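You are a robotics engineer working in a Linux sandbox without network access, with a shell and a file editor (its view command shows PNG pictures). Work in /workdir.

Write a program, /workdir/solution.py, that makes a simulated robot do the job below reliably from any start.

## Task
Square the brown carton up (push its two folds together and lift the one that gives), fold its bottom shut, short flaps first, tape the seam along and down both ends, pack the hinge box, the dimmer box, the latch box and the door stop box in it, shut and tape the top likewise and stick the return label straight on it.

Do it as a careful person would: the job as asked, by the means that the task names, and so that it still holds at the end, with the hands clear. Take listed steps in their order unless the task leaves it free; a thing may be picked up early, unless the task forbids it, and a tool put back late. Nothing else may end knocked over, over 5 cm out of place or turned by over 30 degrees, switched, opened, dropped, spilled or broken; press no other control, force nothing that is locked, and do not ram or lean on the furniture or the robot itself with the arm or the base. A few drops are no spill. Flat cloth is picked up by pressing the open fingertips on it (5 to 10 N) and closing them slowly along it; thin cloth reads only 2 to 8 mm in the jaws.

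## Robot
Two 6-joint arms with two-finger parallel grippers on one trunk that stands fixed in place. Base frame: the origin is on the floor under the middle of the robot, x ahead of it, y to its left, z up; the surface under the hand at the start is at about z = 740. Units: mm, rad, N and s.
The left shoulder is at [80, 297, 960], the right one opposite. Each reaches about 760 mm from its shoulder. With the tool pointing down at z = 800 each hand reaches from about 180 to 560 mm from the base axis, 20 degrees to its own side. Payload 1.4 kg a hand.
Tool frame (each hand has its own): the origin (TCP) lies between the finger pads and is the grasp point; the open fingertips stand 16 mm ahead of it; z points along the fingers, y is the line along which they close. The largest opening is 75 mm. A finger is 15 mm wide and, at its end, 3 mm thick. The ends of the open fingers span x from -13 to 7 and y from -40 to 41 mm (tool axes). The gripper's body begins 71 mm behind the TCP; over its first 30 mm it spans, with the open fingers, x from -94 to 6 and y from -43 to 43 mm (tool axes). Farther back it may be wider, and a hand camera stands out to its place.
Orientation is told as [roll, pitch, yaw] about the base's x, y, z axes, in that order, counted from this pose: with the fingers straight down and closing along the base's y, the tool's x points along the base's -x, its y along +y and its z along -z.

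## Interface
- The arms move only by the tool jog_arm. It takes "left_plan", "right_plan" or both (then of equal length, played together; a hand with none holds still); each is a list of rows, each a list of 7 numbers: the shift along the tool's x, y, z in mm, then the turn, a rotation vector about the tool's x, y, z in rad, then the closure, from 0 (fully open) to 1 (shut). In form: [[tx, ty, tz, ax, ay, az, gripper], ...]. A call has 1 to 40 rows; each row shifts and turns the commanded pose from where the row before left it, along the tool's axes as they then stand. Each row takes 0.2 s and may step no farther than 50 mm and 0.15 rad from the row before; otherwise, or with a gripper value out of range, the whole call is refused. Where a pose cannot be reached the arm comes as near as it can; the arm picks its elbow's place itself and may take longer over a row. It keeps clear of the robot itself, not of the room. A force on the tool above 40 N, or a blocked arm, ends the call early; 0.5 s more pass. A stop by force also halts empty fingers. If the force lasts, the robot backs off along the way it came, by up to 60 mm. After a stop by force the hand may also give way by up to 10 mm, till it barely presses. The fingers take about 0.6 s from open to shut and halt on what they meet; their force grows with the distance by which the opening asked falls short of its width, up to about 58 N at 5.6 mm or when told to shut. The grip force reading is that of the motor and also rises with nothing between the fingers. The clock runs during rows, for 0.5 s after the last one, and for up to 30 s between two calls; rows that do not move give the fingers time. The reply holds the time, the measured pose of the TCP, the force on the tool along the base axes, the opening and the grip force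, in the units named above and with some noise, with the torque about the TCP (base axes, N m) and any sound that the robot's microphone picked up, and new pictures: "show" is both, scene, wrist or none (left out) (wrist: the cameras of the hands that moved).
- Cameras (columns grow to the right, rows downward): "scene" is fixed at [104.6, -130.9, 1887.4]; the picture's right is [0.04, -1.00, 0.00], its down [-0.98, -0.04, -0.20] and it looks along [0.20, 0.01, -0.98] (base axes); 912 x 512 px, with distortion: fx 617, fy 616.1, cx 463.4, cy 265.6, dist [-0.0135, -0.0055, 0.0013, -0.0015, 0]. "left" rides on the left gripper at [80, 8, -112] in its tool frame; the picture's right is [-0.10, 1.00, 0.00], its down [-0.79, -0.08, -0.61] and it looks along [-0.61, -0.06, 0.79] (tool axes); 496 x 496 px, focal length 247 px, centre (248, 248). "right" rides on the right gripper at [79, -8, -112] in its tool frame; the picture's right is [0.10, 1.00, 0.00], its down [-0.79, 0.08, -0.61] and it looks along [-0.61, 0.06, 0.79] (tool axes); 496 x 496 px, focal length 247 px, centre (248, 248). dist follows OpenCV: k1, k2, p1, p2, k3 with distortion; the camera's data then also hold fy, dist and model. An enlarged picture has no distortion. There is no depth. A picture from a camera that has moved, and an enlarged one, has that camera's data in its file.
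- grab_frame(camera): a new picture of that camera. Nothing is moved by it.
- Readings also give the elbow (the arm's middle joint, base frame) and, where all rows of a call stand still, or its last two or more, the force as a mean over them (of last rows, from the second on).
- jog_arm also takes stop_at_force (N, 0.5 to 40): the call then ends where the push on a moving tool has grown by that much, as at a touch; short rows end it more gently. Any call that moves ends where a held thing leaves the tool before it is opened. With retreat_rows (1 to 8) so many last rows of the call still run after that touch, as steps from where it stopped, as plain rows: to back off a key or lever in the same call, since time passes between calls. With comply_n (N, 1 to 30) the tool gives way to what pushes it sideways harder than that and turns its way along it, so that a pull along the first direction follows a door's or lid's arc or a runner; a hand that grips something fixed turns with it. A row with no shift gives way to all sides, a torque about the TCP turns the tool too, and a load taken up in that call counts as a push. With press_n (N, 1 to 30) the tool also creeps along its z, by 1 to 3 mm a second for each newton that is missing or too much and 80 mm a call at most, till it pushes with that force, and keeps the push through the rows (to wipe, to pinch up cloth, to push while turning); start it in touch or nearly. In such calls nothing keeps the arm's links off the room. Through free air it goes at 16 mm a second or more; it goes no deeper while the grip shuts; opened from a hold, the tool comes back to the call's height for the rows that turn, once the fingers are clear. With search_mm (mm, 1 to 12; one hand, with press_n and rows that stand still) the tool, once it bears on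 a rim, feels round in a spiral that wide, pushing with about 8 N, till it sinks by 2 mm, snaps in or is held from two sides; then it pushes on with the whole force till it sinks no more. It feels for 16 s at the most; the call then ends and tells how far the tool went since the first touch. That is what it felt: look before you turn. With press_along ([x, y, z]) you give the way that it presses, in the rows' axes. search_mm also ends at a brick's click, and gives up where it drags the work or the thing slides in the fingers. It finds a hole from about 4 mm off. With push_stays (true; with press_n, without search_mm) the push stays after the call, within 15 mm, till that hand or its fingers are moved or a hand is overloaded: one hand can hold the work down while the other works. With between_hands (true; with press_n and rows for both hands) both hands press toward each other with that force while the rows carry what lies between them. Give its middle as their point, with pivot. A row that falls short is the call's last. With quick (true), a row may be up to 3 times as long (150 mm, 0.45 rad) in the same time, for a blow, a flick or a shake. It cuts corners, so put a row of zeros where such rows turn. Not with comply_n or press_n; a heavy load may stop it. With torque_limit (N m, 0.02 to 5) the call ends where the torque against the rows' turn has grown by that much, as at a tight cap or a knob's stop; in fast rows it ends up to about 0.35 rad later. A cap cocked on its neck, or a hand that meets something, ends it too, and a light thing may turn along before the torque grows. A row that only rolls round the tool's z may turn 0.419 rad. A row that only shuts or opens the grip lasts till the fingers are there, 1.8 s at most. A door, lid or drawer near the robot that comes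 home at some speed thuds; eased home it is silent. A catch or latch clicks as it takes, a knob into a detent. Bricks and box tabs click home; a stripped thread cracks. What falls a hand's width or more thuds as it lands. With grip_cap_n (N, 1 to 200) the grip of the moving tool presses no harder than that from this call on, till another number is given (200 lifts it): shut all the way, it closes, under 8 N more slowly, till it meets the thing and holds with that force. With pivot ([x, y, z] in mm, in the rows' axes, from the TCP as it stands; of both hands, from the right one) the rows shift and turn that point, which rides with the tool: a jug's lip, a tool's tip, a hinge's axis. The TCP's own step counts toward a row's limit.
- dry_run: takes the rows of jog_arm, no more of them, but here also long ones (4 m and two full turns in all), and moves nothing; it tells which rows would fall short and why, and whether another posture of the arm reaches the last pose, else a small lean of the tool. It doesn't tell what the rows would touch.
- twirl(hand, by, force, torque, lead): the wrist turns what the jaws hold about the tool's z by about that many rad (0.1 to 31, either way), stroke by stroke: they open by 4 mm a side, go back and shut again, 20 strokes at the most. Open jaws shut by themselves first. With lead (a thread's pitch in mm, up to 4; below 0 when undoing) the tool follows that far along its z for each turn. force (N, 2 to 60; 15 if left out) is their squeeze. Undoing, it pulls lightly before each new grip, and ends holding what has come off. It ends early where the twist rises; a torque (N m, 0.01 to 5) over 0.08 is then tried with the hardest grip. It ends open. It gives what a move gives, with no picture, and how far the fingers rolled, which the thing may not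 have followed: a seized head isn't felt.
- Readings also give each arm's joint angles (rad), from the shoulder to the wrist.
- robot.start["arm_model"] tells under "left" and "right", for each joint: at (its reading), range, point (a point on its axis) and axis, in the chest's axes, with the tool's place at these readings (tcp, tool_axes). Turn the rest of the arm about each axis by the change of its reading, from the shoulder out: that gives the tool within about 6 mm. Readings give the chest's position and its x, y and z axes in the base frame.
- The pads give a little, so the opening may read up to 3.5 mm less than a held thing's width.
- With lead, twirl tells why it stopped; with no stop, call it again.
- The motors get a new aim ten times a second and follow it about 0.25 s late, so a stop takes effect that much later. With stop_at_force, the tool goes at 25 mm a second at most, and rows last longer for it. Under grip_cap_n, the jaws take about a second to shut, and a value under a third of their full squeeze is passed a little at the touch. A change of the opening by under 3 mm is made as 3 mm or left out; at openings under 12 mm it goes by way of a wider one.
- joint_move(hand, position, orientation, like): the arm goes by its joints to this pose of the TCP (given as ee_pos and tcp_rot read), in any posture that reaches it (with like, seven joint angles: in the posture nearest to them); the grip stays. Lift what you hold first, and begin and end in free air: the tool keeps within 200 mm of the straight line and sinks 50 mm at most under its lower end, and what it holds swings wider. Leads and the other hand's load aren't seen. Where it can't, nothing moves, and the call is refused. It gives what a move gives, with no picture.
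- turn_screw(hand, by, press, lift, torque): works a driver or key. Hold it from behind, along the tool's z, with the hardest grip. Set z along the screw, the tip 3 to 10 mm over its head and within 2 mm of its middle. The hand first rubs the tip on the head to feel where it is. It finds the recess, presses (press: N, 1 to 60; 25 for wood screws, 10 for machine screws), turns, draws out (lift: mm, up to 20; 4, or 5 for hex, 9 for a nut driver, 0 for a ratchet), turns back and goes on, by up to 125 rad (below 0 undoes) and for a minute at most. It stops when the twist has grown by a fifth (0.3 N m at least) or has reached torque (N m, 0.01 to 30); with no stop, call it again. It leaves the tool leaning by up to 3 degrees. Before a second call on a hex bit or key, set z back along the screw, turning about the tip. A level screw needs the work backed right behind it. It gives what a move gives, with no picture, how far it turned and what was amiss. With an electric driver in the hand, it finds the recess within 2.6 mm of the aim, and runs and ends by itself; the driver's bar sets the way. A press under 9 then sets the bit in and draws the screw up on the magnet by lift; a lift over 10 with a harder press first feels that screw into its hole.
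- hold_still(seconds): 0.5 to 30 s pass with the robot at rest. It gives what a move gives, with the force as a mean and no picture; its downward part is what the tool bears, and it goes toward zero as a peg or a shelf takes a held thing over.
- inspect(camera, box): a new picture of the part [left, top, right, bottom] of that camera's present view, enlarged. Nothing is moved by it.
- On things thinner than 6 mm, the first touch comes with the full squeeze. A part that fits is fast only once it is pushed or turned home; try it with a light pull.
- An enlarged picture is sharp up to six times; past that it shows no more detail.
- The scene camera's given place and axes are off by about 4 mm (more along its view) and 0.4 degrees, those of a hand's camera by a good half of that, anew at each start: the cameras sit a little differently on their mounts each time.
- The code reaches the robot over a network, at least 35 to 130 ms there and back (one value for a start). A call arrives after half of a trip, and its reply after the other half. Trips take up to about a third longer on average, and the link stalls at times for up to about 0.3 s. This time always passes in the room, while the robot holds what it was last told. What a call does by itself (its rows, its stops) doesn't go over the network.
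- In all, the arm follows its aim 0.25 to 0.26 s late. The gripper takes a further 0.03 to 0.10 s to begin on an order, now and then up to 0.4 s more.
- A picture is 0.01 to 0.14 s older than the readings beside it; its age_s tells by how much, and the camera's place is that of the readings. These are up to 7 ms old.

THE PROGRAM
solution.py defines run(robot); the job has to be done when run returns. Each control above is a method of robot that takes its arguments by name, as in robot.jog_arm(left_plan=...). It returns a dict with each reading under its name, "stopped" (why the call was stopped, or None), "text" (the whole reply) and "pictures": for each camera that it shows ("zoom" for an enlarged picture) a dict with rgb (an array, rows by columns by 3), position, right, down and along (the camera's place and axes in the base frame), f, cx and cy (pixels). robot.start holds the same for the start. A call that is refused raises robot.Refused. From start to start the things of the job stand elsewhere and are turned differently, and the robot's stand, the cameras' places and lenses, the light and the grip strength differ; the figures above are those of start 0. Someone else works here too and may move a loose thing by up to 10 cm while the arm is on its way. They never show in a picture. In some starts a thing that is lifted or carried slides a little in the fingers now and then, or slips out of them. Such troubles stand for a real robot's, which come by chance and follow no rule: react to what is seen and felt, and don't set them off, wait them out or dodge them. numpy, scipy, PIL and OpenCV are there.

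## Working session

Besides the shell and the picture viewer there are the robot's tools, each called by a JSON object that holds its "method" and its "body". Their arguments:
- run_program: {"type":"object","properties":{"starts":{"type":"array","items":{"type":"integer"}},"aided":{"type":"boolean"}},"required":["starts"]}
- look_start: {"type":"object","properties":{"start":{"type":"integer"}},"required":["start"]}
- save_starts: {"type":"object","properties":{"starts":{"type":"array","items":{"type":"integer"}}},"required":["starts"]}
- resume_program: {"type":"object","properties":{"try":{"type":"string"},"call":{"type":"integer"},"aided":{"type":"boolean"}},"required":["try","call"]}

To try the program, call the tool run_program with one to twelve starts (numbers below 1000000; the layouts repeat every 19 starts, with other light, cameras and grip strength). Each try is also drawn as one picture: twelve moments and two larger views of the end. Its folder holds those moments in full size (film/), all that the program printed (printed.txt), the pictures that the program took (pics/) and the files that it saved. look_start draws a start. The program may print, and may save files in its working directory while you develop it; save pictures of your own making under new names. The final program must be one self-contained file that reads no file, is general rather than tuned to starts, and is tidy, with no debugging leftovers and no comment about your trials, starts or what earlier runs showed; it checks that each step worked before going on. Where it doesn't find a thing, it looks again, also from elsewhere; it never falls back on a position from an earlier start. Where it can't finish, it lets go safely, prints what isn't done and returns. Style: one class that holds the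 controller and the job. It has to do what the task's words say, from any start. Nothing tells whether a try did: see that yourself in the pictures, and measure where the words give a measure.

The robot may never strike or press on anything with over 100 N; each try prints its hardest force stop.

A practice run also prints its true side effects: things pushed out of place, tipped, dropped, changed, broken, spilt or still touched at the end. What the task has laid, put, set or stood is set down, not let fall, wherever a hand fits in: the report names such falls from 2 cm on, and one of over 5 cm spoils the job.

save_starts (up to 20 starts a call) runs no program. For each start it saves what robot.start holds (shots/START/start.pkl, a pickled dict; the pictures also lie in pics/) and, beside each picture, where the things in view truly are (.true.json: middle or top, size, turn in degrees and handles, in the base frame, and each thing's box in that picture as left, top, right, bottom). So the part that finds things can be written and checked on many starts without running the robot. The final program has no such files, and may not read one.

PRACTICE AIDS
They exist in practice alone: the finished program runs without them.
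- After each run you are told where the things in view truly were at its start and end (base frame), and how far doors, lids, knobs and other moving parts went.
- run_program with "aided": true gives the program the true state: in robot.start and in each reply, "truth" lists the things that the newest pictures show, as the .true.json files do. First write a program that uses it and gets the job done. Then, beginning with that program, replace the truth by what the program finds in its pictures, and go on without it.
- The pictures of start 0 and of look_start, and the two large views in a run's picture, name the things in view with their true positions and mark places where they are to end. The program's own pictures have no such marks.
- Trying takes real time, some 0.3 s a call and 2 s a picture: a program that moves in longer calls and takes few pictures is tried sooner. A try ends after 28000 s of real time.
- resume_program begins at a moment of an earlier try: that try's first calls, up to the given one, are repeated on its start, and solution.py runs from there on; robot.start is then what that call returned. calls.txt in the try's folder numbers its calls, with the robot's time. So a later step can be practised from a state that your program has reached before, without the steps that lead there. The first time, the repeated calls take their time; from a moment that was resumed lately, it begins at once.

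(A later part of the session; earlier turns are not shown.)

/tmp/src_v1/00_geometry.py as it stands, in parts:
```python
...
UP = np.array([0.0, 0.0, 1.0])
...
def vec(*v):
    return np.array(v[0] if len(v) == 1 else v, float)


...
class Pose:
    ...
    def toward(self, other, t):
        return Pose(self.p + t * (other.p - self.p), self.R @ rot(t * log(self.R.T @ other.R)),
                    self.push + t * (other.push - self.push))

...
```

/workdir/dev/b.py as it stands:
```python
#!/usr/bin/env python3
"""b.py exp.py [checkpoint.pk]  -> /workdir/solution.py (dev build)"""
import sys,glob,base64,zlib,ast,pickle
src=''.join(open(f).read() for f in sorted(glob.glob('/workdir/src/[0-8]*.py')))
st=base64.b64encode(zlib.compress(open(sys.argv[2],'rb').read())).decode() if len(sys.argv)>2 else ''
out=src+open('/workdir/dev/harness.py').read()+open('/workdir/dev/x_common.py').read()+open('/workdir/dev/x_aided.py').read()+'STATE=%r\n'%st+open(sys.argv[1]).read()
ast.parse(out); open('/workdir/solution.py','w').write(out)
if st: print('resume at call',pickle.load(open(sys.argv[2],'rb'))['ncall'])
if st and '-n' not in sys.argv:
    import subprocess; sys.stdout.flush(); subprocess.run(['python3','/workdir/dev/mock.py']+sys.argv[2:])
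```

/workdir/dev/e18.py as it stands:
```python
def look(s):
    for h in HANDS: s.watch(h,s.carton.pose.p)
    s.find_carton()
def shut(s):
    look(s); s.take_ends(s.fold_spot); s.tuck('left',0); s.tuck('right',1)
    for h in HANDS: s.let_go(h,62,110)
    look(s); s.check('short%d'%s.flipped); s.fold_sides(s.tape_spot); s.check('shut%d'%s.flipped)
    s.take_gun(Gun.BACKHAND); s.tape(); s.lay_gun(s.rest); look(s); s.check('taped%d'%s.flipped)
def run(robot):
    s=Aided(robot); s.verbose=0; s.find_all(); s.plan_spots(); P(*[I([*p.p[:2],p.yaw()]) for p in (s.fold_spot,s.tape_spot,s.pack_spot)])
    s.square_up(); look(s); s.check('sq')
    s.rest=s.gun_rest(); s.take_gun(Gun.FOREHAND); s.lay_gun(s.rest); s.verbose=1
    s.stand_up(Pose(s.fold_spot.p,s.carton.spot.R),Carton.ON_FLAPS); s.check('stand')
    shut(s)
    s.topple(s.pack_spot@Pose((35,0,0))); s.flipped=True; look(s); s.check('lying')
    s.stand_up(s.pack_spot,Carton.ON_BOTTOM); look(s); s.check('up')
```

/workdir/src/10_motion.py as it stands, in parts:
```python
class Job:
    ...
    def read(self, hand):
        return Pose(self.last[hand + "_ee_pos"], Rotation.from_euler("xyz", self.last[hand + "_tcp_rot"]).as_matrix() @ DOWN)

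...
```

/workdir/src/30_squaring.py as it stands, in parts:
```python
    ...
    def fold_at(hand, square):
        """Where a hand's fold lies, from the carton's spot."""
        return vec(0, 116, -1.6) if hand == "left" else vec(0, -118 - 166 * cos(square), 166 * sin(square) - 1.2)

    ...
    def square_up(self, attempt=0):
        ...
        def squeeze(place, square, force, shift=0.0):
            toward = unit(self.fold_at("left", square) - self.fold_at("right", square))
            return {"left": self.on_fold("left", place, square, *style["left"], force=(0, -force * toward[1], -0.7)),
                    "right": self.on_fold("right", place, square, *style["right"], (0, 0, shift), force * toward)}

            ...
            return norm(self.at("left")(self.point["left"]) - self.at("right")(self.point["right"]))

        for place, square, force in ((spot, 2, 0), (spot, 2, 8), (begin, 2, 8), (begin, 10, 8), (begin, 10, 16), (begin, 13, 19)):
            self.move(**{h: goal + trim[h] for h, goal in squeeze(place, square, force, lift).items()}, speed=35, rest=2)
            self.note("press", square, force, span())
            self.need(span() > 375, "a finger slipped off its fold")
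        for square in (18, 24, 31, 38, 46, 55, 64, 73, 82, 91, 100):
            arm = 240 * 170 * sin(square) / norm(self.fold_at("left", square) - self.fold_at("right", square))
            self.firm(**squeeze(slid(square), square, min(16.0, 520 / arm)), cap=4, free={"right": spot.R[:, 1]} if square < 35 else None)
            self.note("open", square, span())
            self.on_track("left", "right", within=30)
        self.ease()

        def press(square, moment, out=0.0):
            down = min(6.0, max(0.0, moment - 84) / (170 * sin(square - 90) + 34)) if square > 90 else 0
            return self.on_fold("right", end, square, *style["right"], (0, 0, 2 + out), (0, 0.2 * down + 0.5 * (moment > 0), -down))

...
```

```bash
cd /workdir && sed -n '/^def run/,$p' runs/020_start8/solution.py | cut -c1-260; cat runs/020_start8/printed.txt | cut -c1-220; grep STOP runs/0[1-5]*/printed.txt | grep -v "held thing" | cut -c1-150
```

```text
def run(robot):
    s=Dev(robot); s.look('scene')
    l=s.at('left'); a=s.at('right')
    s.move(left=Pose(l.p+(0,0,-3),l.R),right=Pose(a.p+(0,2,-3),a.R),rest=1)
    s.move(left=Pose(l.p+(0,-90,-3),l.R),right=Pose(a.p+(0,-88,-3),a.R),speed=60,rest=1); s.ang(); l=s.at('left')
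    s.move(left=[Pose(l.p+(0,20,0),l.R),Pose(l.p+(0,150,120),l.R),Pose(l.p+(0,300,200),DOWN)],speed=120,rest=2); s.rep('lefto'); s.ang()
    F=front_frame(s.T()); cr=vec(7,3,16); a=s.at('right'); P('corner',F.inv()(a(cr)))
    RR=s.aim('right').R
    def top(th,f,out=0,dy=0):
        C=vec(0,-120-170*cos(th)+dy,7+170*sin(th)+out)
        return Pose(F(C)-RR@cr,RR).pushing(vec(0,0,-f),F(C))
    s.go('right',[top(t,1.5,-2) for t in (108,115,120,125,130,135,140,145,150,152)],speed=60,rest=3); s.rep('150',['right']); s.look('scene'); s.ang()
    s.snap('a150',at=F(0,0,80))
    s.go('right',[top(t,0,0) for t in range(145,89,-5)]+[top(90,0,30,-20)],speed=60,rest=5); s.rep('rel',['right']); s.look('scene'); s.ang()
    s.snap('a',at=F(0,0,80))
    s.check('sq')
    Bbf=0 Btf=0 Bw=73 lbf=0 ltf=0 lw=106 rbf=0 rtf=0 rw=106 [338.0, 4.0, 742.0] -87.0 0
lefto | l [331. 442. 952.] e[-1.6  0.4  0.8] F[-2.  0. -0.] w0.0 | r [349. -70. 920.] e[2.9 1.7 2.2] F[-0. -0.  1.] w0.0
    Bbf=0 Btf=0 Bw=73 fbf=0 ftf=0 lw=106 rbf=0 rtf=0 rw=106 [338.0, 4.0, 742.0] -87.0 0
corner [  6.1 -64.9 165.8]
150 | r [351.  32. 862.] e[12.4  7.8 22.1] F[-2. -4.  8.] w0.0
    Bbf=0 Btf=0 Bw=45 fbf=0 ftf=0 lw=135 rbf=0 rtf=0 rw=135 [349.0, 54.0, 742.0] -88.0 0
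rel | r [ 346. -145.  959.] e[-1.4  1.  -2.3] F[-0.  0. -0.] w0.0
    Bbf=0 Btf=0 Bw=95 fbf=0 lw=84 rbf=0 rtf=0 rw=84 [347.0, 56.0, 742.0] -88.0 0
CK sq call 59 t=75
runs/016_start8/printed.txt:  [43] STOP stopped in row 3 (left hand): the force on the tool passed its limit at 40 N (the readings
runs/021_start8/printed.txt:  [26] STOP stopped in row 33 (left hand): the arm was blocked (forearm on something outside); the com
runs/021_start8/printed.txt:  [41] STOP stopped in row 40 (left hand): the arm was blocked (forearm on something outside); the com
runs/047_start8/printed.txt:  [180] STOP stopped in row 2 (left hand): the force on the tool passed its limit at 68 N (the readings
runs/059_start8/printed.txt:  [48] STOP stopped in row 2 (left hand): the force on the tool passed its limit at 40 N (the readings
runs/059_start8/printed.txt:  [49] STOP stopped in row 4 (left hand): the force on the tool passed its limit at 40 N (the readings
runs/059_start8/printed.txt:  [50] STOP stopped in row 4 (left hand): the force on the tool passed its limit at 43 N (the readings
runs/059_start8/printed.txt:  [51] STOP stopped in row 3 (left hand): the force on the tool passed its limit at 40 N (the readings
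runs/059_start8/printed.txt:  [52] STOP stopped in row 3 (left hand): the force on the tool passed its limit at 40 N (the readings
```

```bash
cd /workdir && sed -n '/^def run/,$p' runs/017_start8/solution.py | cut -c1-260; cat runs/017_start8/printed.txt | cut -c1-200; ls runs/017_start8/*.png | grep -v /v0; cat runs/018_start8/printed.txt | cut -c1-170 | tail -24
```

```text
def run(robot):
    s=Dev(robot); s.look('scene'); F=flat_frame(s.T())
    cl=vec(7,-3,16); cr=vec(7,3,16)
    def pl(th):
        RL=F.R@rx(-28-np.interp(th,[50,90],[0,17]))@ry(-25)@DOWN; RR=F.R@rx(20)@ry(-35+np.interp(th,[20,90],[0,15]))@DOWN
        A=vec(0,120,1); C=vec(0,-120-170*cos(th),1+170*sin(th)); d=unit(A-C); f=np.interp(th,[10,30,70,90],[16,14,12,10])
        return Pose(F(A+(0,-4,-2.5))-RL@cl,RL).pushing(F.R@vec(0,-f*d[1],0),F(A)),Pose(F(C+4*d)-RR@cr,RR).pushing(F.R@(f*d),F(C))
    for a0,a1 in ((10,20),(20,30),(30,45),(45,60),(60,75),(75,90)):
        w=[pl(a) for a in np.arange(a0+5,a1+1,5)]
        ok=s.move(left=[x[0] for x in w],right=[x[1] for x in w],speed=50,rest=3); s.rep('a%d'%a1); s.ang()
        if not ok or abs(s.T()['left wall']['now']-a1)>25: break
    s.snap('a90',at=F(0,-100,80)); s.snap('r90','right'); s.snap('l90','left')
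    s.check('a90')
a20 | l [348. 242. 753.] e[-1.2 -3.2  0.3] F[ 0. 12. -2.] w0.0 | r [ 355. -159.  818.] e[2.3 6.7 4. ] F[  1. -12.   1.] w0.0
    Bbf=0 Btf=0 Bw=158 fbf=0 ftf=0 lbf=0 ltf=0 lw=21 [352.0, 117.0, 742.0] -89.0 0
a30 | l [347. 242. 753.] e[-2.  -3.1  0.4] F[-2. 12.  0.] w0.0 | r [ 361. -144.  848.] e[7.4 9.6 8.2] F[ -0. -13.   4.] w0.0
    Bbf=0 Btf=0 Bw=146 fbf=0 ftf=0 lbf=0 ltf=0 lw=33 [353.0, 117.0, 742.0] -88.0 0
a45 | l [344. 240. 752.] e[-4.8 -5.5 -0.1] F[ 0. 10. -0.] w0.0 | r [366. -96. 899.] e[11.8 30.6 24. ] F[-0. -6.  6.] w0.0
    Bbf=0 Btf=0 Bw=120 fbf=0 ftf=0 lbf=0 ltf=0 lw=59 [353.0, 113.0, 742.0] -86.0 0
a60 | l [332. 222. 758.] e[-17.2 -24.8   6. ] F[-1.  2. -1.] w0.0 | r [360. -53. 924.] e[ 5.5 38.8 21.8] F[-1. -3.  3.] w0.0
    Bbf=0 Btf=0 Bw=95 fbf=0 ftf=0 lbf=0 ltf=0 lw=84 [344.0, 91.0, 746.0] -84.0 2
a75 | l [328. 222. 759.] e[-20.7 -25.5   8.4] F[-0.  0. -0.] w0.0 | r [349. -19. 926.] e[-5.4 31.6  7.9] F[-1. -3.  0.] w0.0
    Bbf=0 Btf=0 Bw=83 fbf=0 ftf=0 lbf=0 ltf=0 lw=96 [338.0, 85.0, 742.0] -85.0 0
a90 | l [332. 228. 757.] e[-16.8 -21.5   8.4] F[-0. -0.  1.] w0.0 | r [346.  16. 921.] e[-8.6 22.6 -3. ] F[-2. -4.  0.] w0.0
    Bbf=0 Btf=0 Bw=72 fbf=0 ftf=0 lbf=0 ltf=0 lw=107 [338.0, 87.0, 742.0] -86.0 0
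CK a90 call 49 t=54
runs/017_start8/a90.png
runs/017_start8/film.png
runs/017_start8/l90.png
runs/017_start8/r90.png
lefto | l [331. 376. 878.] e[-0.9 -1.6  1.2] F[-0. -2. -1.] w0.0 | r [347.  16. 921.] e[-8.2 22.7 -3. ] F[-2. -2.  0.] w0.0
    Bbf=0 Btf=0 Bw=72 fbf=0 lbf=0 ltf=0 lw=107 rbf=0 rtf=0 rw=107 [338.0, 87.0, 742.0] -86.0 0
k | r [348.   9. 923.] e[-4.9 19.7 -2.7] F[2. 3. 0.] w0.0
    Bbf=0 Btf=0 Bw=75 fbf=0 lbf=0 ltf=0 lw=104 rbf=0 rtf=0 rw=104 [337.0, 89.0, 742.0] -86.0 0
k | r [348.  -2. 926.] e[-3.  13.4 -2. ] F[1. 2. 1.] w0.0
    Bbf=0 Btf=0 Bw=79 fbf=0 lbf=0 ltf=0 lw=100 rbf=0 rtf=0 rw=100 [337.0, 90.0, 742.0] -86.0 0
k | r [348. -14. 927.] e[-1.   5.9 -1.9] F[2. 2. 0.] w0.0
    Bbf=0 Btf=0 Bw=84 ftf=0 lbf=0 ltf=0 lw=96 rbf=0 rtf=0 rw=96 [337.0, 92.0, 742.0] -86.0 0
k | r [347. -25. 929.] e[ 0.3 -0.5 -2.1] F[2. 0. 0.] w0.0
    Bbf=0 Btf=0 Bw=88 ftf=0 lbf=0 ltf=0 lw=91 rbf=0 rtf=0 rw=91 [336.0, 96.0, 742.0] -86.0 0
d | r [346. -44. 929.] e[-0.2  0.3 -1.6] F[ 1.  2. -0.] w0.0
    Bbf=0 Btf=0 Bw=131 fbf=0 lbf=0 ltf=0 lw=49 rbf=0 rw=49 [336.0, 96.0, 742.0] -86.0 0
d | r [347. -64. 931.] e[ 0.3  0.3 -0.4] F[1. 1. 0.] w0.0
    Bbf=0 Btf=0 Bw=131 lbf=0 ltf=0 lw=49 rbf=0 rw=49 [336.0, 96.0, 742.0] -86.0 0
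d | r [347. -83. 929.] e[ 0.5  0.8 -2.3] F[-0.  1.  1.] w0.0
    Bbf=0 Btf=0 Bw=131 lbf=0 ltf=0 lw=49 rbf=0 rw=49 [336.0, 96.0, 742.0] -86.0 0
d | r [ 347. -102.  930.] e[ 0.7  2.5 -0.9] F[ 1.  2. -0.] w0.0
    Bbf=0 Btf=0 Bw=131 lbf=0 ltf=0 lw=49 rbf=0 rw=49 [336.0, 96.0, 742.0] -86.0 0
d | r [ 347. -134.  929.] e[ 0.9  0.4 -1.7] F[2. 1. 0.] w0.0
    Bbf=0 Btf=0 Bw=131 lbf=0 ltf=0 lw=49 rbf=0 rw=49 [336.0, 96.0, 742.0] -86.0 0
d | r [ 348. -173.  930.] e[ 1.7  1.1 -1. ] F[2. 2. 1.] w0.0
    Bbf=0 Btf=0 Bw=131 lbf=0 ltf=0 lw=49 rbf=0 rw=49 [336.0, 96.0, 742.0] -86.0 0
   10s Bbf=0 Btf=0 Bw=131 lbf=0 ltf=0 lw=49 rbf=0 rw=49 [336.0, 96.0, 742.0] -86.0 0
CK sq call 73 t=79
```

```bash
cd /workdir && python3 - <<'E'
p='src/30_squaring.py'; s=open(p).read()
s=s.replace('''return vec(0, 116, -1.6) if hand == "left" else''','''return vec(0, 116, np.interp(square, (20, 45), (-1.6, 2))) if hand == "left" else''')
s=s.replace('''force=(0, -force * toward[1], -0.7))''','''force=(0, -force * toward[1], -0.7 * (square < 30)))''')
s=s.replace('''cap=4, free={"right": spot.R[:, 1]} if square < 35 else None)''','''cap=4, speed=30,
                      free={"left": UP, **({"right": spot.R[:, 1]} if square < 35 else {})})''')
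open(p,'w').write(s)
E
sed -i 's/s.verbose=0/s.verbose=1/' dev/e18.py; python3 dev/b.py dev/e18.py runs/006_start8/ck_cal.pk -n
```

```text
resume at call 24
```

{"method": "resume_program", "body": {"try": "006_start8", "call": 24, "aided": true}}

```text
start 8: the program crashed; ended at 275 s after 225 calls; force stops 0; side effects: returns back bottom is still touched; returns front bottom is still touched; picture: runs/060_start8/film.png
truly, at the start (base frame, mm): brown carton middle [353.0, 120.0, 742.0], turned -89.0 degrees; hinge box middle [352.0, 436.0, 754.0], turned -103.0 degrees; brown carton inside top [308.0, 119.0, 828.0], turned -89.0 degrees; dimmer box middle [543.0, 418.0, 759.0], turned -9.0 degrees; latch box middle [405.0, 316.0, 756.0], turned 115.0 degrees; door stop box middle [550.0, 297.0, 757.0], turned -1.0 degrees; return label middle [464.0, -403.0, 815.0], turned -89.0 degrees; brown carton back bottom flap middle [262.0, -52.0, 752.0], turned to 0.0 degrees (shut 90.0, open 0.0); brown carton back wall middle [356.0, -50.0, 752.0], turned to 178.0 degrees (shut 90.0, open 0.0); brown carton front bottom flap middle [259.0, 118.0, 742.0], turned to 0.0 degrees (shut 90.0, open 0.0); brown carton left bottom flap middle [262.0, 153.0, 749.0], turned to 0.0 degrees (shut 90.0, open 0.0); brown carton back top flap middle [450.0, -48.0, 752.0], turned to 0.0 degrees (shut 90.0, open 0.0); brown carton left wall middle [352.0, 155.0, 749.0], turned to 2.0 degrees (shut 90.0, open 0.0); brown carton front top flap middle [447.0, 122.0, 742.0], turned to 0.0 degrees (shut 90.0, open 0.0); brown carton left top flap middle [442.0, 157.0, 749.0], turned to 0.0 degrees (shut 90.0, open 0.0); red tape gun middle [379.0,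 -271.0, 769.0], turned 3.0 degrees
truly, at the end (base frame, mm): brown carton middle [420.0, -96.0, 876.0], turned -29.0 degrees; hinge box middle [352.0, 436.0, 754.0], turned -103.0 degrees; brown carton inside top [461.0, -20.0, 921.0], turned -29.0 degrees; dimmer box middle [543.0, 418.0, 759.0], turned -9.0 degrees; latch box middle [405.0, 316.0, 756.0], turned 115.0 degrees; door stop box middle [550.0, 297.0, 757.0], turned -1.0 degrees; return label middle [464.0, -403.0, 815.0], turned -89.0 degrees; brown carton left bottom flap middle [394.0, 15.0, 924.0], turned to 89.4 degrees (shut 90.0, open 0.0); brown carton left wall middle [357.0, 37.0, 876.0], turned to 87.9 degrees (shut 90.0, open 0.0); red tape gun middle [311.0, -375.0, 769.0], turned 40.0 degrees; brown carton front bottom flap middle [440.0, -60.0, 938.0], turned to 75.6 degrees (shut 90.0, open 0.0); brown carton back bottom flap middle [488.0, 17.0, 939.0], turned to 73.5 degrees (shut 90.0, open 0.0); brown carton back wall middle [508.0, 53.0, 876.0], turned to 92.1 degrees (shut 90.0, open 0.0); brown carton right bottom flap middle [534.0, -58.0, 924.0], turned to 89.4 degrees (shut 90.0, open 0.0); brown carton left top flap middle [357.0, 37.0, 787.0], turned to 0.0 degrees (shut 90.0, open 0.0); label feeder middle [490.0, -403.0, 777.0], turned -89.0 degrees
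truly, parts that move: brown carton back bottom flap turns from 90 (shut) to 0 (open) degrees: 0 at the start, -16.7 to 90.3 on the way, 73.5 at the end; brown carton back wall turns from 90 (shut) to 0 (open) degrees: 178 at the start, 45 to 178 on the way, 92.1 at the end; brown carton front bottom flap turns from 90 (shut) to 0 (open) degrees: 0 at the start, -10.5 to 90.3 on the way, 75.6 at the end; brown carton left bottom flap turns from 90 (shut) to 0 (open) degrees: 0 at the start, -0.3 to 153.7 on the way, 89.4 at the end; brown carton back top flap turns from 90 (shut) to 0 (open) degrees: 0 at the start, -0.6 to 2.1 on the way, 1 at the end; brown carton left wall turns from 90 (shut) to 0 (open) degrees: 2 at the start, 2 to 135 on the way, 87.9 at the end; brown carton front top flap turns from 90 (shut) to 0 (open) degrees: 0 at the start, -1.1 to 3.9 on the way, 0.9 at the end; brown carton left top flap turns from 90 (shut) to 0 (open) degrees: 0 at the start, 0 to 0 on the way, 0 at the end
(425,5,22) (455,-20,57) (405,85,12)
 carton (353,122,1) d (0,2,0) sq2 (0,0,0,0) (0,0,0,0) bad4 #33
 carton (358,37,1) d (2,-3,0) sq85 (0,0,0,0) (0,0,0,0) bad1 #87
CK sq call 87 t=84
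 gun moved 0.0
CK stand call 113 t=126
 carton (467,20,1) d (42,14,-1) sq73 (0,0,-3,0) (0,0,0,0) bad1 #118
  !! room left -0.3 call 144
  [154] STOP stopped in row 2 (left hand): the held thing left the tool; the commanded pose is now the 
  [156] STOP stopped in row 4 (left hand): the held thing left the tool; the commanded pose is now the 
  [168] STOP stopped in row 5 (left hand): the arm was blocked (hand on something outside); the command
  [170] STOP stopped in row 3 (left hand): the held thing left the tool; the commanded pose is now the 
  [171] STOP stopped in row 2 (left hand): the held thing left the tool; the commanded pose is now the 
 carton (450,-20,29) d (14,-33,7) sq87 (88,63,-3,0) (0,0,0,-1) bad1 #181
CK short0 call 181 t=198
  !! room right -0.1 call 222
  !! room right -0.1 call 224
CK shut0 call 237 t=260
 gun moved 10.4
  [249] STOP stopped in row 1 (right hand): the held thing left the tool; the commanded pose is now the
Traceback (most recent call last):
  File "solution.py", line 1624, in run
    shut(s)
    ~~~~^^^
  File "solution.py", line 1618, in shut
    s.take_gun(Gun.BACKHAND); s.tape(); s.lay_gun(s.rest); look(s); s.check('taped%d'%s.flipped)
                              ~~~~~~^^
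  File "solution.py", line 1223, in tape
    self.travel("right", carton @ Pose((0, -wall - 24, 20), Gun.upright(5)) @ self.hold)
    ~~~~~~~~~~~^^^^^^^^^^^^^^^^^^^^^^^^^^^^^^^^^^^^^^^^^^^^^^^^^^^^^^^^^^^^^^^^^^^^^^^^^
  File "solution.py", line 623, in travel
    raise Failed("the %s arm met something on its way" % hand)
<run_path>.Failed: the right arm met something on its way
```

```bash
cd /workdir && cat > dev/notes.sh <<'E'
#!/bin/bash
# notes.sh run from to
awk -v a=$2 -v b=$3 '{n=substr($1,2)+0; if(n>=a&&n<=b) print}' /workdir/runs/$1*/notes.txt | sed -E 's/  +/ /g; s/ P\(0,0,0\)//g'
E
chmod +x dev/notes.sh; dev/notes.sh 060 56 240; grep '^#249' runs/060_start8/log.txt | grep -o 'right_grip_width: [0-9.]*\|stopped.*'; grep -E '^#24[678]' runs/060_start8/log.txt | grep -o 'right_grip_width: [0-9.]*\|right_force: [^]]*'
```

```text
#56 open 46 369.1 |l e(1,1,-1) P(1,-7,0) w0 |r e(-2,1,0) P(0,6,-2) w0 lw=44 (355,101,743) -90.0
#58 open 55 356.0 |l e(3,2,1) P(1,-6,0) w0 |r e(1,1,1) P(0,5,-2) w0 lw=54 (356,91,744) -90.0
#60 open 64 340.9 |l e(2,1,0) P(1,-6,0) w0 |r e(2,1,2) P(0,4,-2) w0 lw=63 (356,78,744) -89.0
#62 open 73 324.3 |l e(0,2,-1) P(1,-5,0) w0 |r e(3,2,3) P(0,3,-3) w0 lw=72 (356,66,744) -89.0
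#64 open 82 304.1 |l e(1,1,1) P(1,-5,0) w0 |r e(3,2,4) P(0,3,-3) w0 lw=82 (356,52,744) -89.0
#66 open 91 279.6 |l e(0,-2,2) P(1,-5,0) w0 |r e(2,5,5) P(0,3,-4) w0 lw=93 (356,37,745) -89.0
#68 open 100 253.3 |l e(-2,-3,2) P(1,-4,0) w0 |r e(2,8,5) P(0,2,-5) w0 lw=104 (355,35,745) -89.0
#72 bend 110 |l e(-1,1,0) w0 |r e(0,6,3) P(0,1,-3) w0 lw=112 (355,35,742) -89.0
#74 bend 118 |l e(-1,1,0) w0 |r e(0,5,3) P(0,1,-4) w0 lw=119 (355,35,742) -89.0
#76 bend 126 |l e(-1,1,0) w0 |r e(0,5,1) P(0,0,-4) w0 lw=128 (355,35,742) -89.0
#78 bend 133 |l e(-1,1,0) w0 |r e(-2,-2,1) P(0,0,-4) w0 lw=135 (354,30,742) -88.0
#80 bend 137 |l e(-1,1,0) w0 |r e(1,-3,9) P(1,0,-5) w0 lw=135 (358,37,742) -89.0
#87 rest [ 460.5 -277.2 769. ] 40.0 15.0 |l e(-1,1,0) w75 |r e(-1,1,1) w75 lw=85 (358,37,742) -89.0
#109 poised |l e(-1,1,0) w75 |r e(-2,1,4) w3 Bbf=-3 lw=75 (293,41,850) -89.0
#124 push 5 |l e(-2,1,0) P(0,-1,0) w9 |r e(-2,1,-3) P(0,1,-5) w3 Bbf=-3 lbf=3 lw=89 (343,-30,877) -67.0
#126 push 12 |l e(1,0,1) P(1,-3,-1) w17 |r e(-2,3,-2) P(-1,3,-5) w3 Bbf=-3 lbf=10 lw=90 (345,-29,877) -68.0
#128 push 20 |l e(-1,2,2) P(2,-4,-2) w24 |r e(-2,3,-3) P(-1,3,-5) w3 Bbf=-3 lbf=15 lw=90 (345,-30,877) -68.0
#130 push 30 |l e(-2,4,3) P(1,-4,-3) w34 |r e(-2,3,-3) P(-1,2,-5) w3 Bbf=-3 lbf=22 lw=90 (345,-30,876) -68.0
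#132 push 42 |l e(0,-2,0) P(1,-4,-4) w34 |r e(-2,3,-3) P(0,2,-5) w3 Bbf=-3 lbf=42 lw=90 (345,-30,876) -68.0
#134 push 55 |l e(1,-2,1) P(1,-3,-5) w37 |r e(-1,2,-3) P(0,1,-5) w3 Bbf=-3 lbf=53 lw=90 (345,-30,876) -68.0
#136 push 70 |l e(1,-2,-1) P(1,-2,-6) w37 |r e(0,-1,-2) P(1,0,-5) w3 Bbf=-3 lbf=71 lw=90 (345,-29,876) -68.0
#138 push 85 |l e(2,-2,-3) P(0,-1,-6) w37 |r e(0,-1,-3) P(1,-1,-5) w3 Bbf=-3 lbf=88 lw=90 (345,-29,876) -68.0
#140 push 100 |l e(2,0,-3) P(0,1,-5) w37 |r e(0,-1,-2) P(2,-2,-5) w3 Bbf=-3 lbf=104 lw=90 (345,-29,876) -68.0
#142 push 114 |l e(0,1,-2) P(-1,1,-4) w37 |r e(0,-2,-2) P(2,-3,-5) w3 Bbf=-3 lbf=118 lw=89 (345,-30,876) -68.0
#144 deep |l e(-1,1,0) P(-1,2,-3) w62 |r e(-1,1,-1) w3 Bbf=-3 lbf=117 lw=89 (344,-30,877) -67.0
#146 tuck |l e(2,-5,2) P(0,0,-1) w27 |r e(-1,2,-1) w3 Bbf=-3 lbf=130 lw=89 (343,-28,877) -67.0
#148 push 5 |l e(2,-6,1) P(0,-1,-5) w27 |r e(0,1,2) P(0,1,0) w9 Bbf=-3 lbf=130 lw=89 rbf=3 (343,-28,876) -67.0
#150 push 12 |l e(2,-6,1) P(1,-2,-5) w27 |r e(-1,2,3) P(-1,3,-1) w16 Bbf=-3 lbf=130 lw=89 rbf=9 (343,-28,877) -67.0
#152 push 20 |l e(2,-6,1) P(1,-2,-5) w27 |r e(0,-1,3) P(-1,3,-2) w24 Bbf=-3 lbf=130 lw=89 rbf=14 (343,-28,876) -67.0
#154 push 30 |l e(0,0,0) w27 |r e(0,0,0) w34 Bbf=-3 lbf=130 lw=87 rbf=5 (341,-22,876) -67.0
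#156 push 42 |l e(0,0,0) w27 |r e(0,0,0) w34 Bbf=-3 lbf=131 lw=87 rbf=36 (340,-19,876) -66.0
#158 push 55 |l e(-3,2,1) P(1,0,-5) w27 |r e(-2,12,-7) P(-1,3,-6) w34 Bbf=-3 lbf=131 lw=87 rbf=61 (339,-19,876) -67.0
#160 push 70 |l e(-3,2,0) P(1,1,-5) w27 |r e(-2,10,-6) P(-1,1,-5) w37 Bbf=-3 lbf=132 lw=87 rbf=75 (339,-19,876) -67.0
#162 push 85 |l e(-2,3,-1) P(1,1,-5) w27 |r e(-2,8,-2) P(0,-1,-4) w37 Bbf=-3 lbf=134 lw=87 rbf=87 (339,-19,876) -67.0
#164 push 100 |l e(-1,3,-2) P(1,2,-5) w27 |r e(-1,5,-2) P(0,-3,-3) w37 Bbf=-3 lbf=136 lw=87 rbf=105 (339,-19,876) -67.0
#166 push 114 |l e(-1,4,-3) P(0,3,-5) w27 |r e(-2,3,-1) P(0,-4,-2) w37 Bbf=-3 lbf=136 lw=88 rbf=120 (338,-19,876) -67.0
#168 deep |l e(0,0,0) w27 |r e(0,0,0) w62 Bbf=-3 lbf=135 lw=90 rbf=63 (340,-24,876) -68.0
#171 tuck |l e(0,0,0) w27 |r e(0,0,0) w27 Bbf=-3 lbf=153 lw=88 rbf=74 (377,-59,895) -65.0
#187 far |l e(-6,2,-7) P(-1,-1,-9) w3 |r e(-5,-6,-10) P(0,0,-3) w0 Bbf=42 lbf=96 lw=88 rbf=101 (367,-62,876) -62.0
#193 turned |l e(-6,-2,-6) P(-1,-1,-9) w3 |r e(-1,-4,-6) w3 Bbf=42 fbf=-9 ftf=2 lbf=88 lw=89 rbf=87 (397,-98,876) -35.0
#195 far 42 |l e(-7,-3,-5) P(-3,-4,-6) w3 |r e(-1,-2,-5) P(2,3,-4) w3 Bbf=42 fbf=-9 ftf=2 lbf=88 lw=89 rbf=87 (397,-98,876) -35.0
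#197 far 46 |l e(-6,-2,-4) P(-1,-4,-6) w16 |r e(-1,-2,-5) P(2,3,-4) w3 Bbf=44 fbf=-9 ftf=2 lbf=88 lw=89 rbf=87 (397,-98,876) -35.0
#199 far 52 |l e(-3,2,-3) P(1,-3,-7) w31 |r e(-1,-2,-5) P(2,3,-4) w3 Bbf=47 fbf=-9 ftf=2 lbf=88 lw=89 rbf=87 (397,-98,876) -35.0
#201 far 60 |l e(0,5,-1) P(2,-3,-7) w36 |r e(-1,-2,-6) P(2,3,-4) w3 Bbf=53 fbf=-9 lbf=88 lw=89 rbf=87 (398,-98,876) -35.0
#203 far 70 |l e(0,5,-3) P(2,-2,-8) w36 |r e(-1,-2,-6) P(1,2,-4) w3 Bbf=68 fbf=-9 lbf=88 lw=89 rbf=88 (398,-98,876) -35.0
#205 far 80 |l e(8,7,0) P(3,-1,-8) w36 |r e(-1,-2,-6) P(1,2,-4) w3 Bbf=76 fbf=-9 lbf=88 lw=89 rbf=89 (398,-98,876) -35.0
#207 far 90 |l e(9,8,1) P(2,-1,-7) w36 |r e(-1,-2,-6) P(1,2,-4) w3 Bbf=87 fbf=-9 lbf=89 lw=89 rbf=89 (398,-98,876) -35.0
#209 far 91 |l e(7,7,1) P(2,-2,-8) w36 |r e(-1,-2,-6) P(1,2,-4) w3 Bbf=89 fbf=-9 lbf=89 lw=89 rbf=89 (398,-98,876) -35.0
#211 far 91 |l e(3,0,3) P(1,-3,-8) w0 |r e(-1,-2,-6) P(1,2,-4) w3 Bbf=90 fbf=-9 lbf=90 lw=89 rbf=90 (398,-98,876) -35.0
#214 near 0 |l e(0,5,-7) P(-1,-1,-20) w0 |r e(1,-2,-10) P(1,2,0) w36 Bbf=90 fbf=2 lbf=90 lw=89 rbf=90 (398,-97,876) -35.0
#216 near 8 |l e(0,4,-6) P(-1,-2,-20) w0 |r e(-1,-6,-9) P(1,2,1) w36 Bbf=90 fbf=5 lbf=90 lw=89 rbf=90 (399,-97,876) -35.0
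#218 near 16 |l e(2,5,-5) P(-1,-3,-20) w0 |r e(3,-7,-5) P(2,3,1) w36 Bbf=90 fbf=7 lbf=90 lw=88 rbf=90 (407,-95,878) -32.0
#220 near 26 |l e(2,4,-4) P(-1,-4,-20) w0 |r e(3,-7,-1) P(2,4,1) w36 Bbf=90 fbf=11 lbf=90 lw=87 rbf=90 (411,-92,879) -30.0
#222 near 38 |l e(4,5,-5) P(-1,-5,-20) w0 |r e(4,-8,2) P(2,5,-1) w36 Bbf=90 Btf=2 fbf=17 lbf=90 lw=87 rbf=90 (416,-90,876) -28.0
#224 near 50 |l e(3,5,-5) P(-1,-6,-20) w0 |r e(6,-2,1) P(1,6,-3) w36 Bbf=90 Btf=2 fbf=37 lbf=90 lw=87 rbf=90 (416,-90,876) -28.0
#226 near 64 |l e(3,4,-5) P(-1,-6,-20) w0 |r e(6,3,-3) P(0,5,-4) w36 Bbf=90 fbf=60 lbf=90 lw=87 rbf=90 (415,-92,876) -28.0
#228 near 78 |l e(2,1,-5) P(-1,-5,-20) w0 |r e(3,1,-3) P(-1,3,-4) w36 Bbf=90 fbf=78 ftf=2 lbf=90 lw=87 rbf=90 (414,-94,876) -28.0
#230 near 90 |l e(1,0,-5) P(0,-5,-20) w0 |r e(0,0,-2) P(-2,2,-4) w36 Bbf=90 fbf=90 ftf=3 lbf=90 lw=87 rbf=90 (413,-96,876) -28.0
#232 near 90 |l e(0,1,-6) P(0,-5,-20) w0 |r e(0,0,-2) P(-2,2,-4) w36 Bbf=90 fbf=90 ftf=3 lbf=90 lw=87 rbf=90 (413,-96,876) -28.0
#236 pin |l e(2,5,-3) P(0,0,-18) w44 |r e(-5,-4,-15) w36 Bbf=90 fbf=90 lbf=90 lw=87 rbf=90 (413,-91,877) -29.0
right_grip_width: 0.0
stopped in row 1 (right hand): the held thing left the tool; the commanded pose is now the measured one
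right_force: [-0.4, -0.7, 0.5
right_grip_width: 54.7
right_force: [-0.7, 0.4, 1.8
right_grip_width: 21.9
right_force: [-0.6, -0.1, -1.8
right_grip_width: 29.2
```

View /workdir/runs/060_start8/film.png

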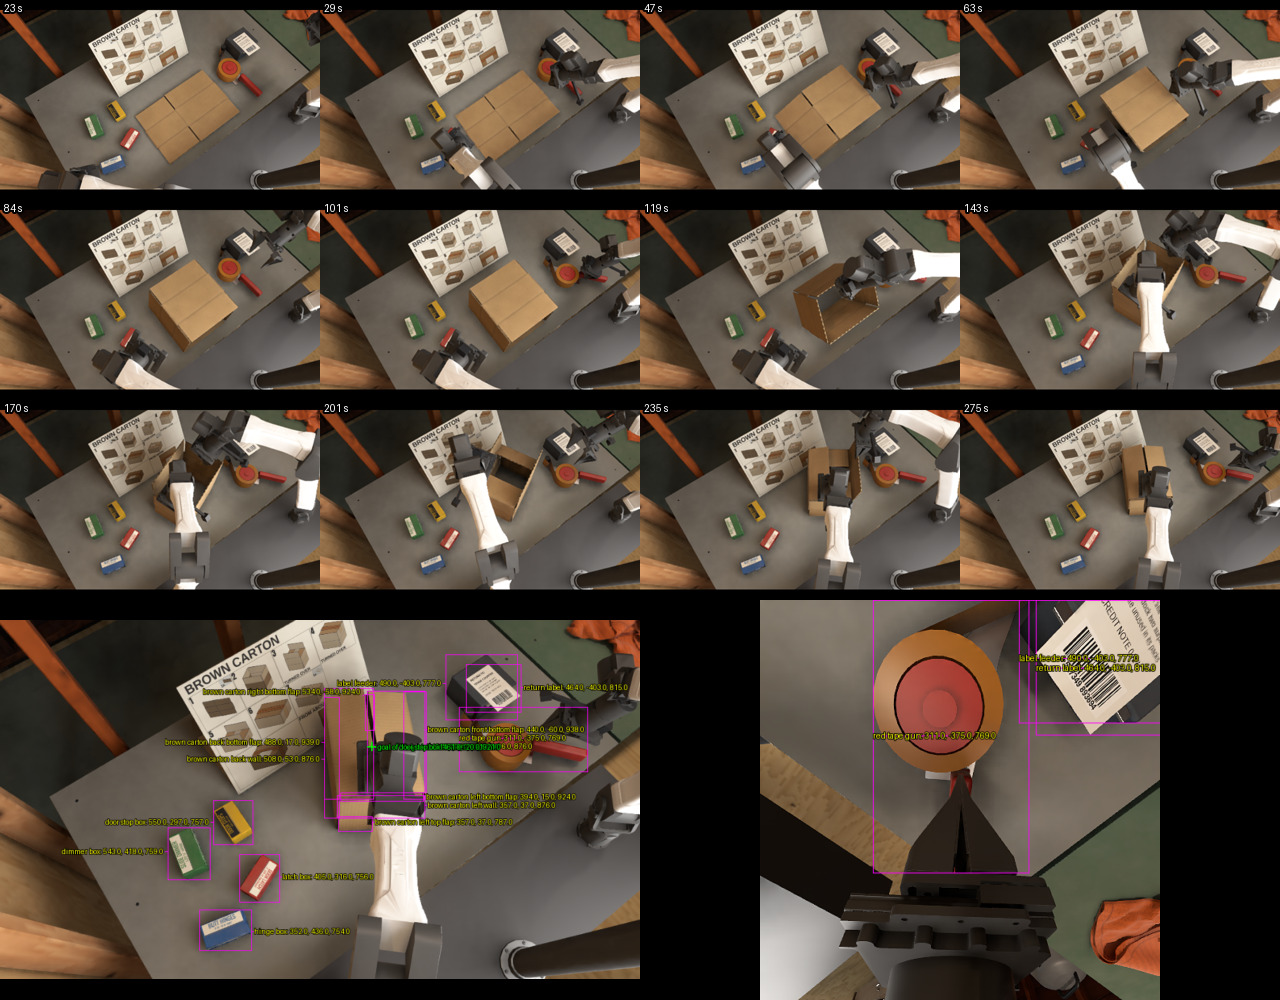

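```bash
cd /workdir && grep -l "right hand): the held thing" runs/*/printed.txt; for r in $(grep -l "right hand): the held thing" runs/0[45]*/printed.txt); do d=$(dirname $r); echo $d; grep -B2 "right hand): the held thing" $d/log.txt | sed -E 's/^(#[0-9]+ [a-z_]+ \{[^}]*\}).*(time: [0-9.]+).*(right_ee_pos: [^]]*).*(right_grip_width: [0-9.]* right_grasp_force: [0-9.]*).*chest axes: \[\[.*\]\](.*)/\1 \2 \3 \4 \5/' | cut -c1-260 | tail -4; done; grep -E '^#24[6789]' runs/060_start8/log.txt | sed -E 's/^(#[0-9]+ [a-z_]+ \{[^}]*\}).*(time: [0-9.]+).*(right_ee_pos: [^]]*).*(right_grip_width: [0-9.]* right_grasp_force: [0-9.]*).*chest axes: \[\[.*\]\](.*)/\1 \2 \3 \4 \5/'
```

```text
runs/060_start8/printed.txt
#246 jog_arm {'right_plan': 2} time: 270.5 right_ee_pos: [297.4, -382.1, 763.2 right_grip_width: 54.7 right_grasp_force: 0.1  stops so far: 1
#247 jog_arm {'right_plan': 4, 'grip_cap_n': 200} time: 272.1 right_ee_pos: [295.3, -379.2, 762.9 right_grip_width: 21.9 right_grasp_force: 51.4  stops so far: 1
#248 jog_arm {'right_plan': 5} time: 273.6 right_ee_pos: [286.9, -385.5, 835.7 right_grip_width: 29.2 right_grasp_force: 0.1  stops so far: 1
#249 jog_arm {'right_plan': 28} time: 275.3 right_ee_pos: [298.4, -386.5, 844.5 right_grip_width: 0.0 right_grasp_force: 39.6  stops so far: 1 stopped in row 1 (right hand): the held thing left the tool; the commanded pose is now the measured one
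```

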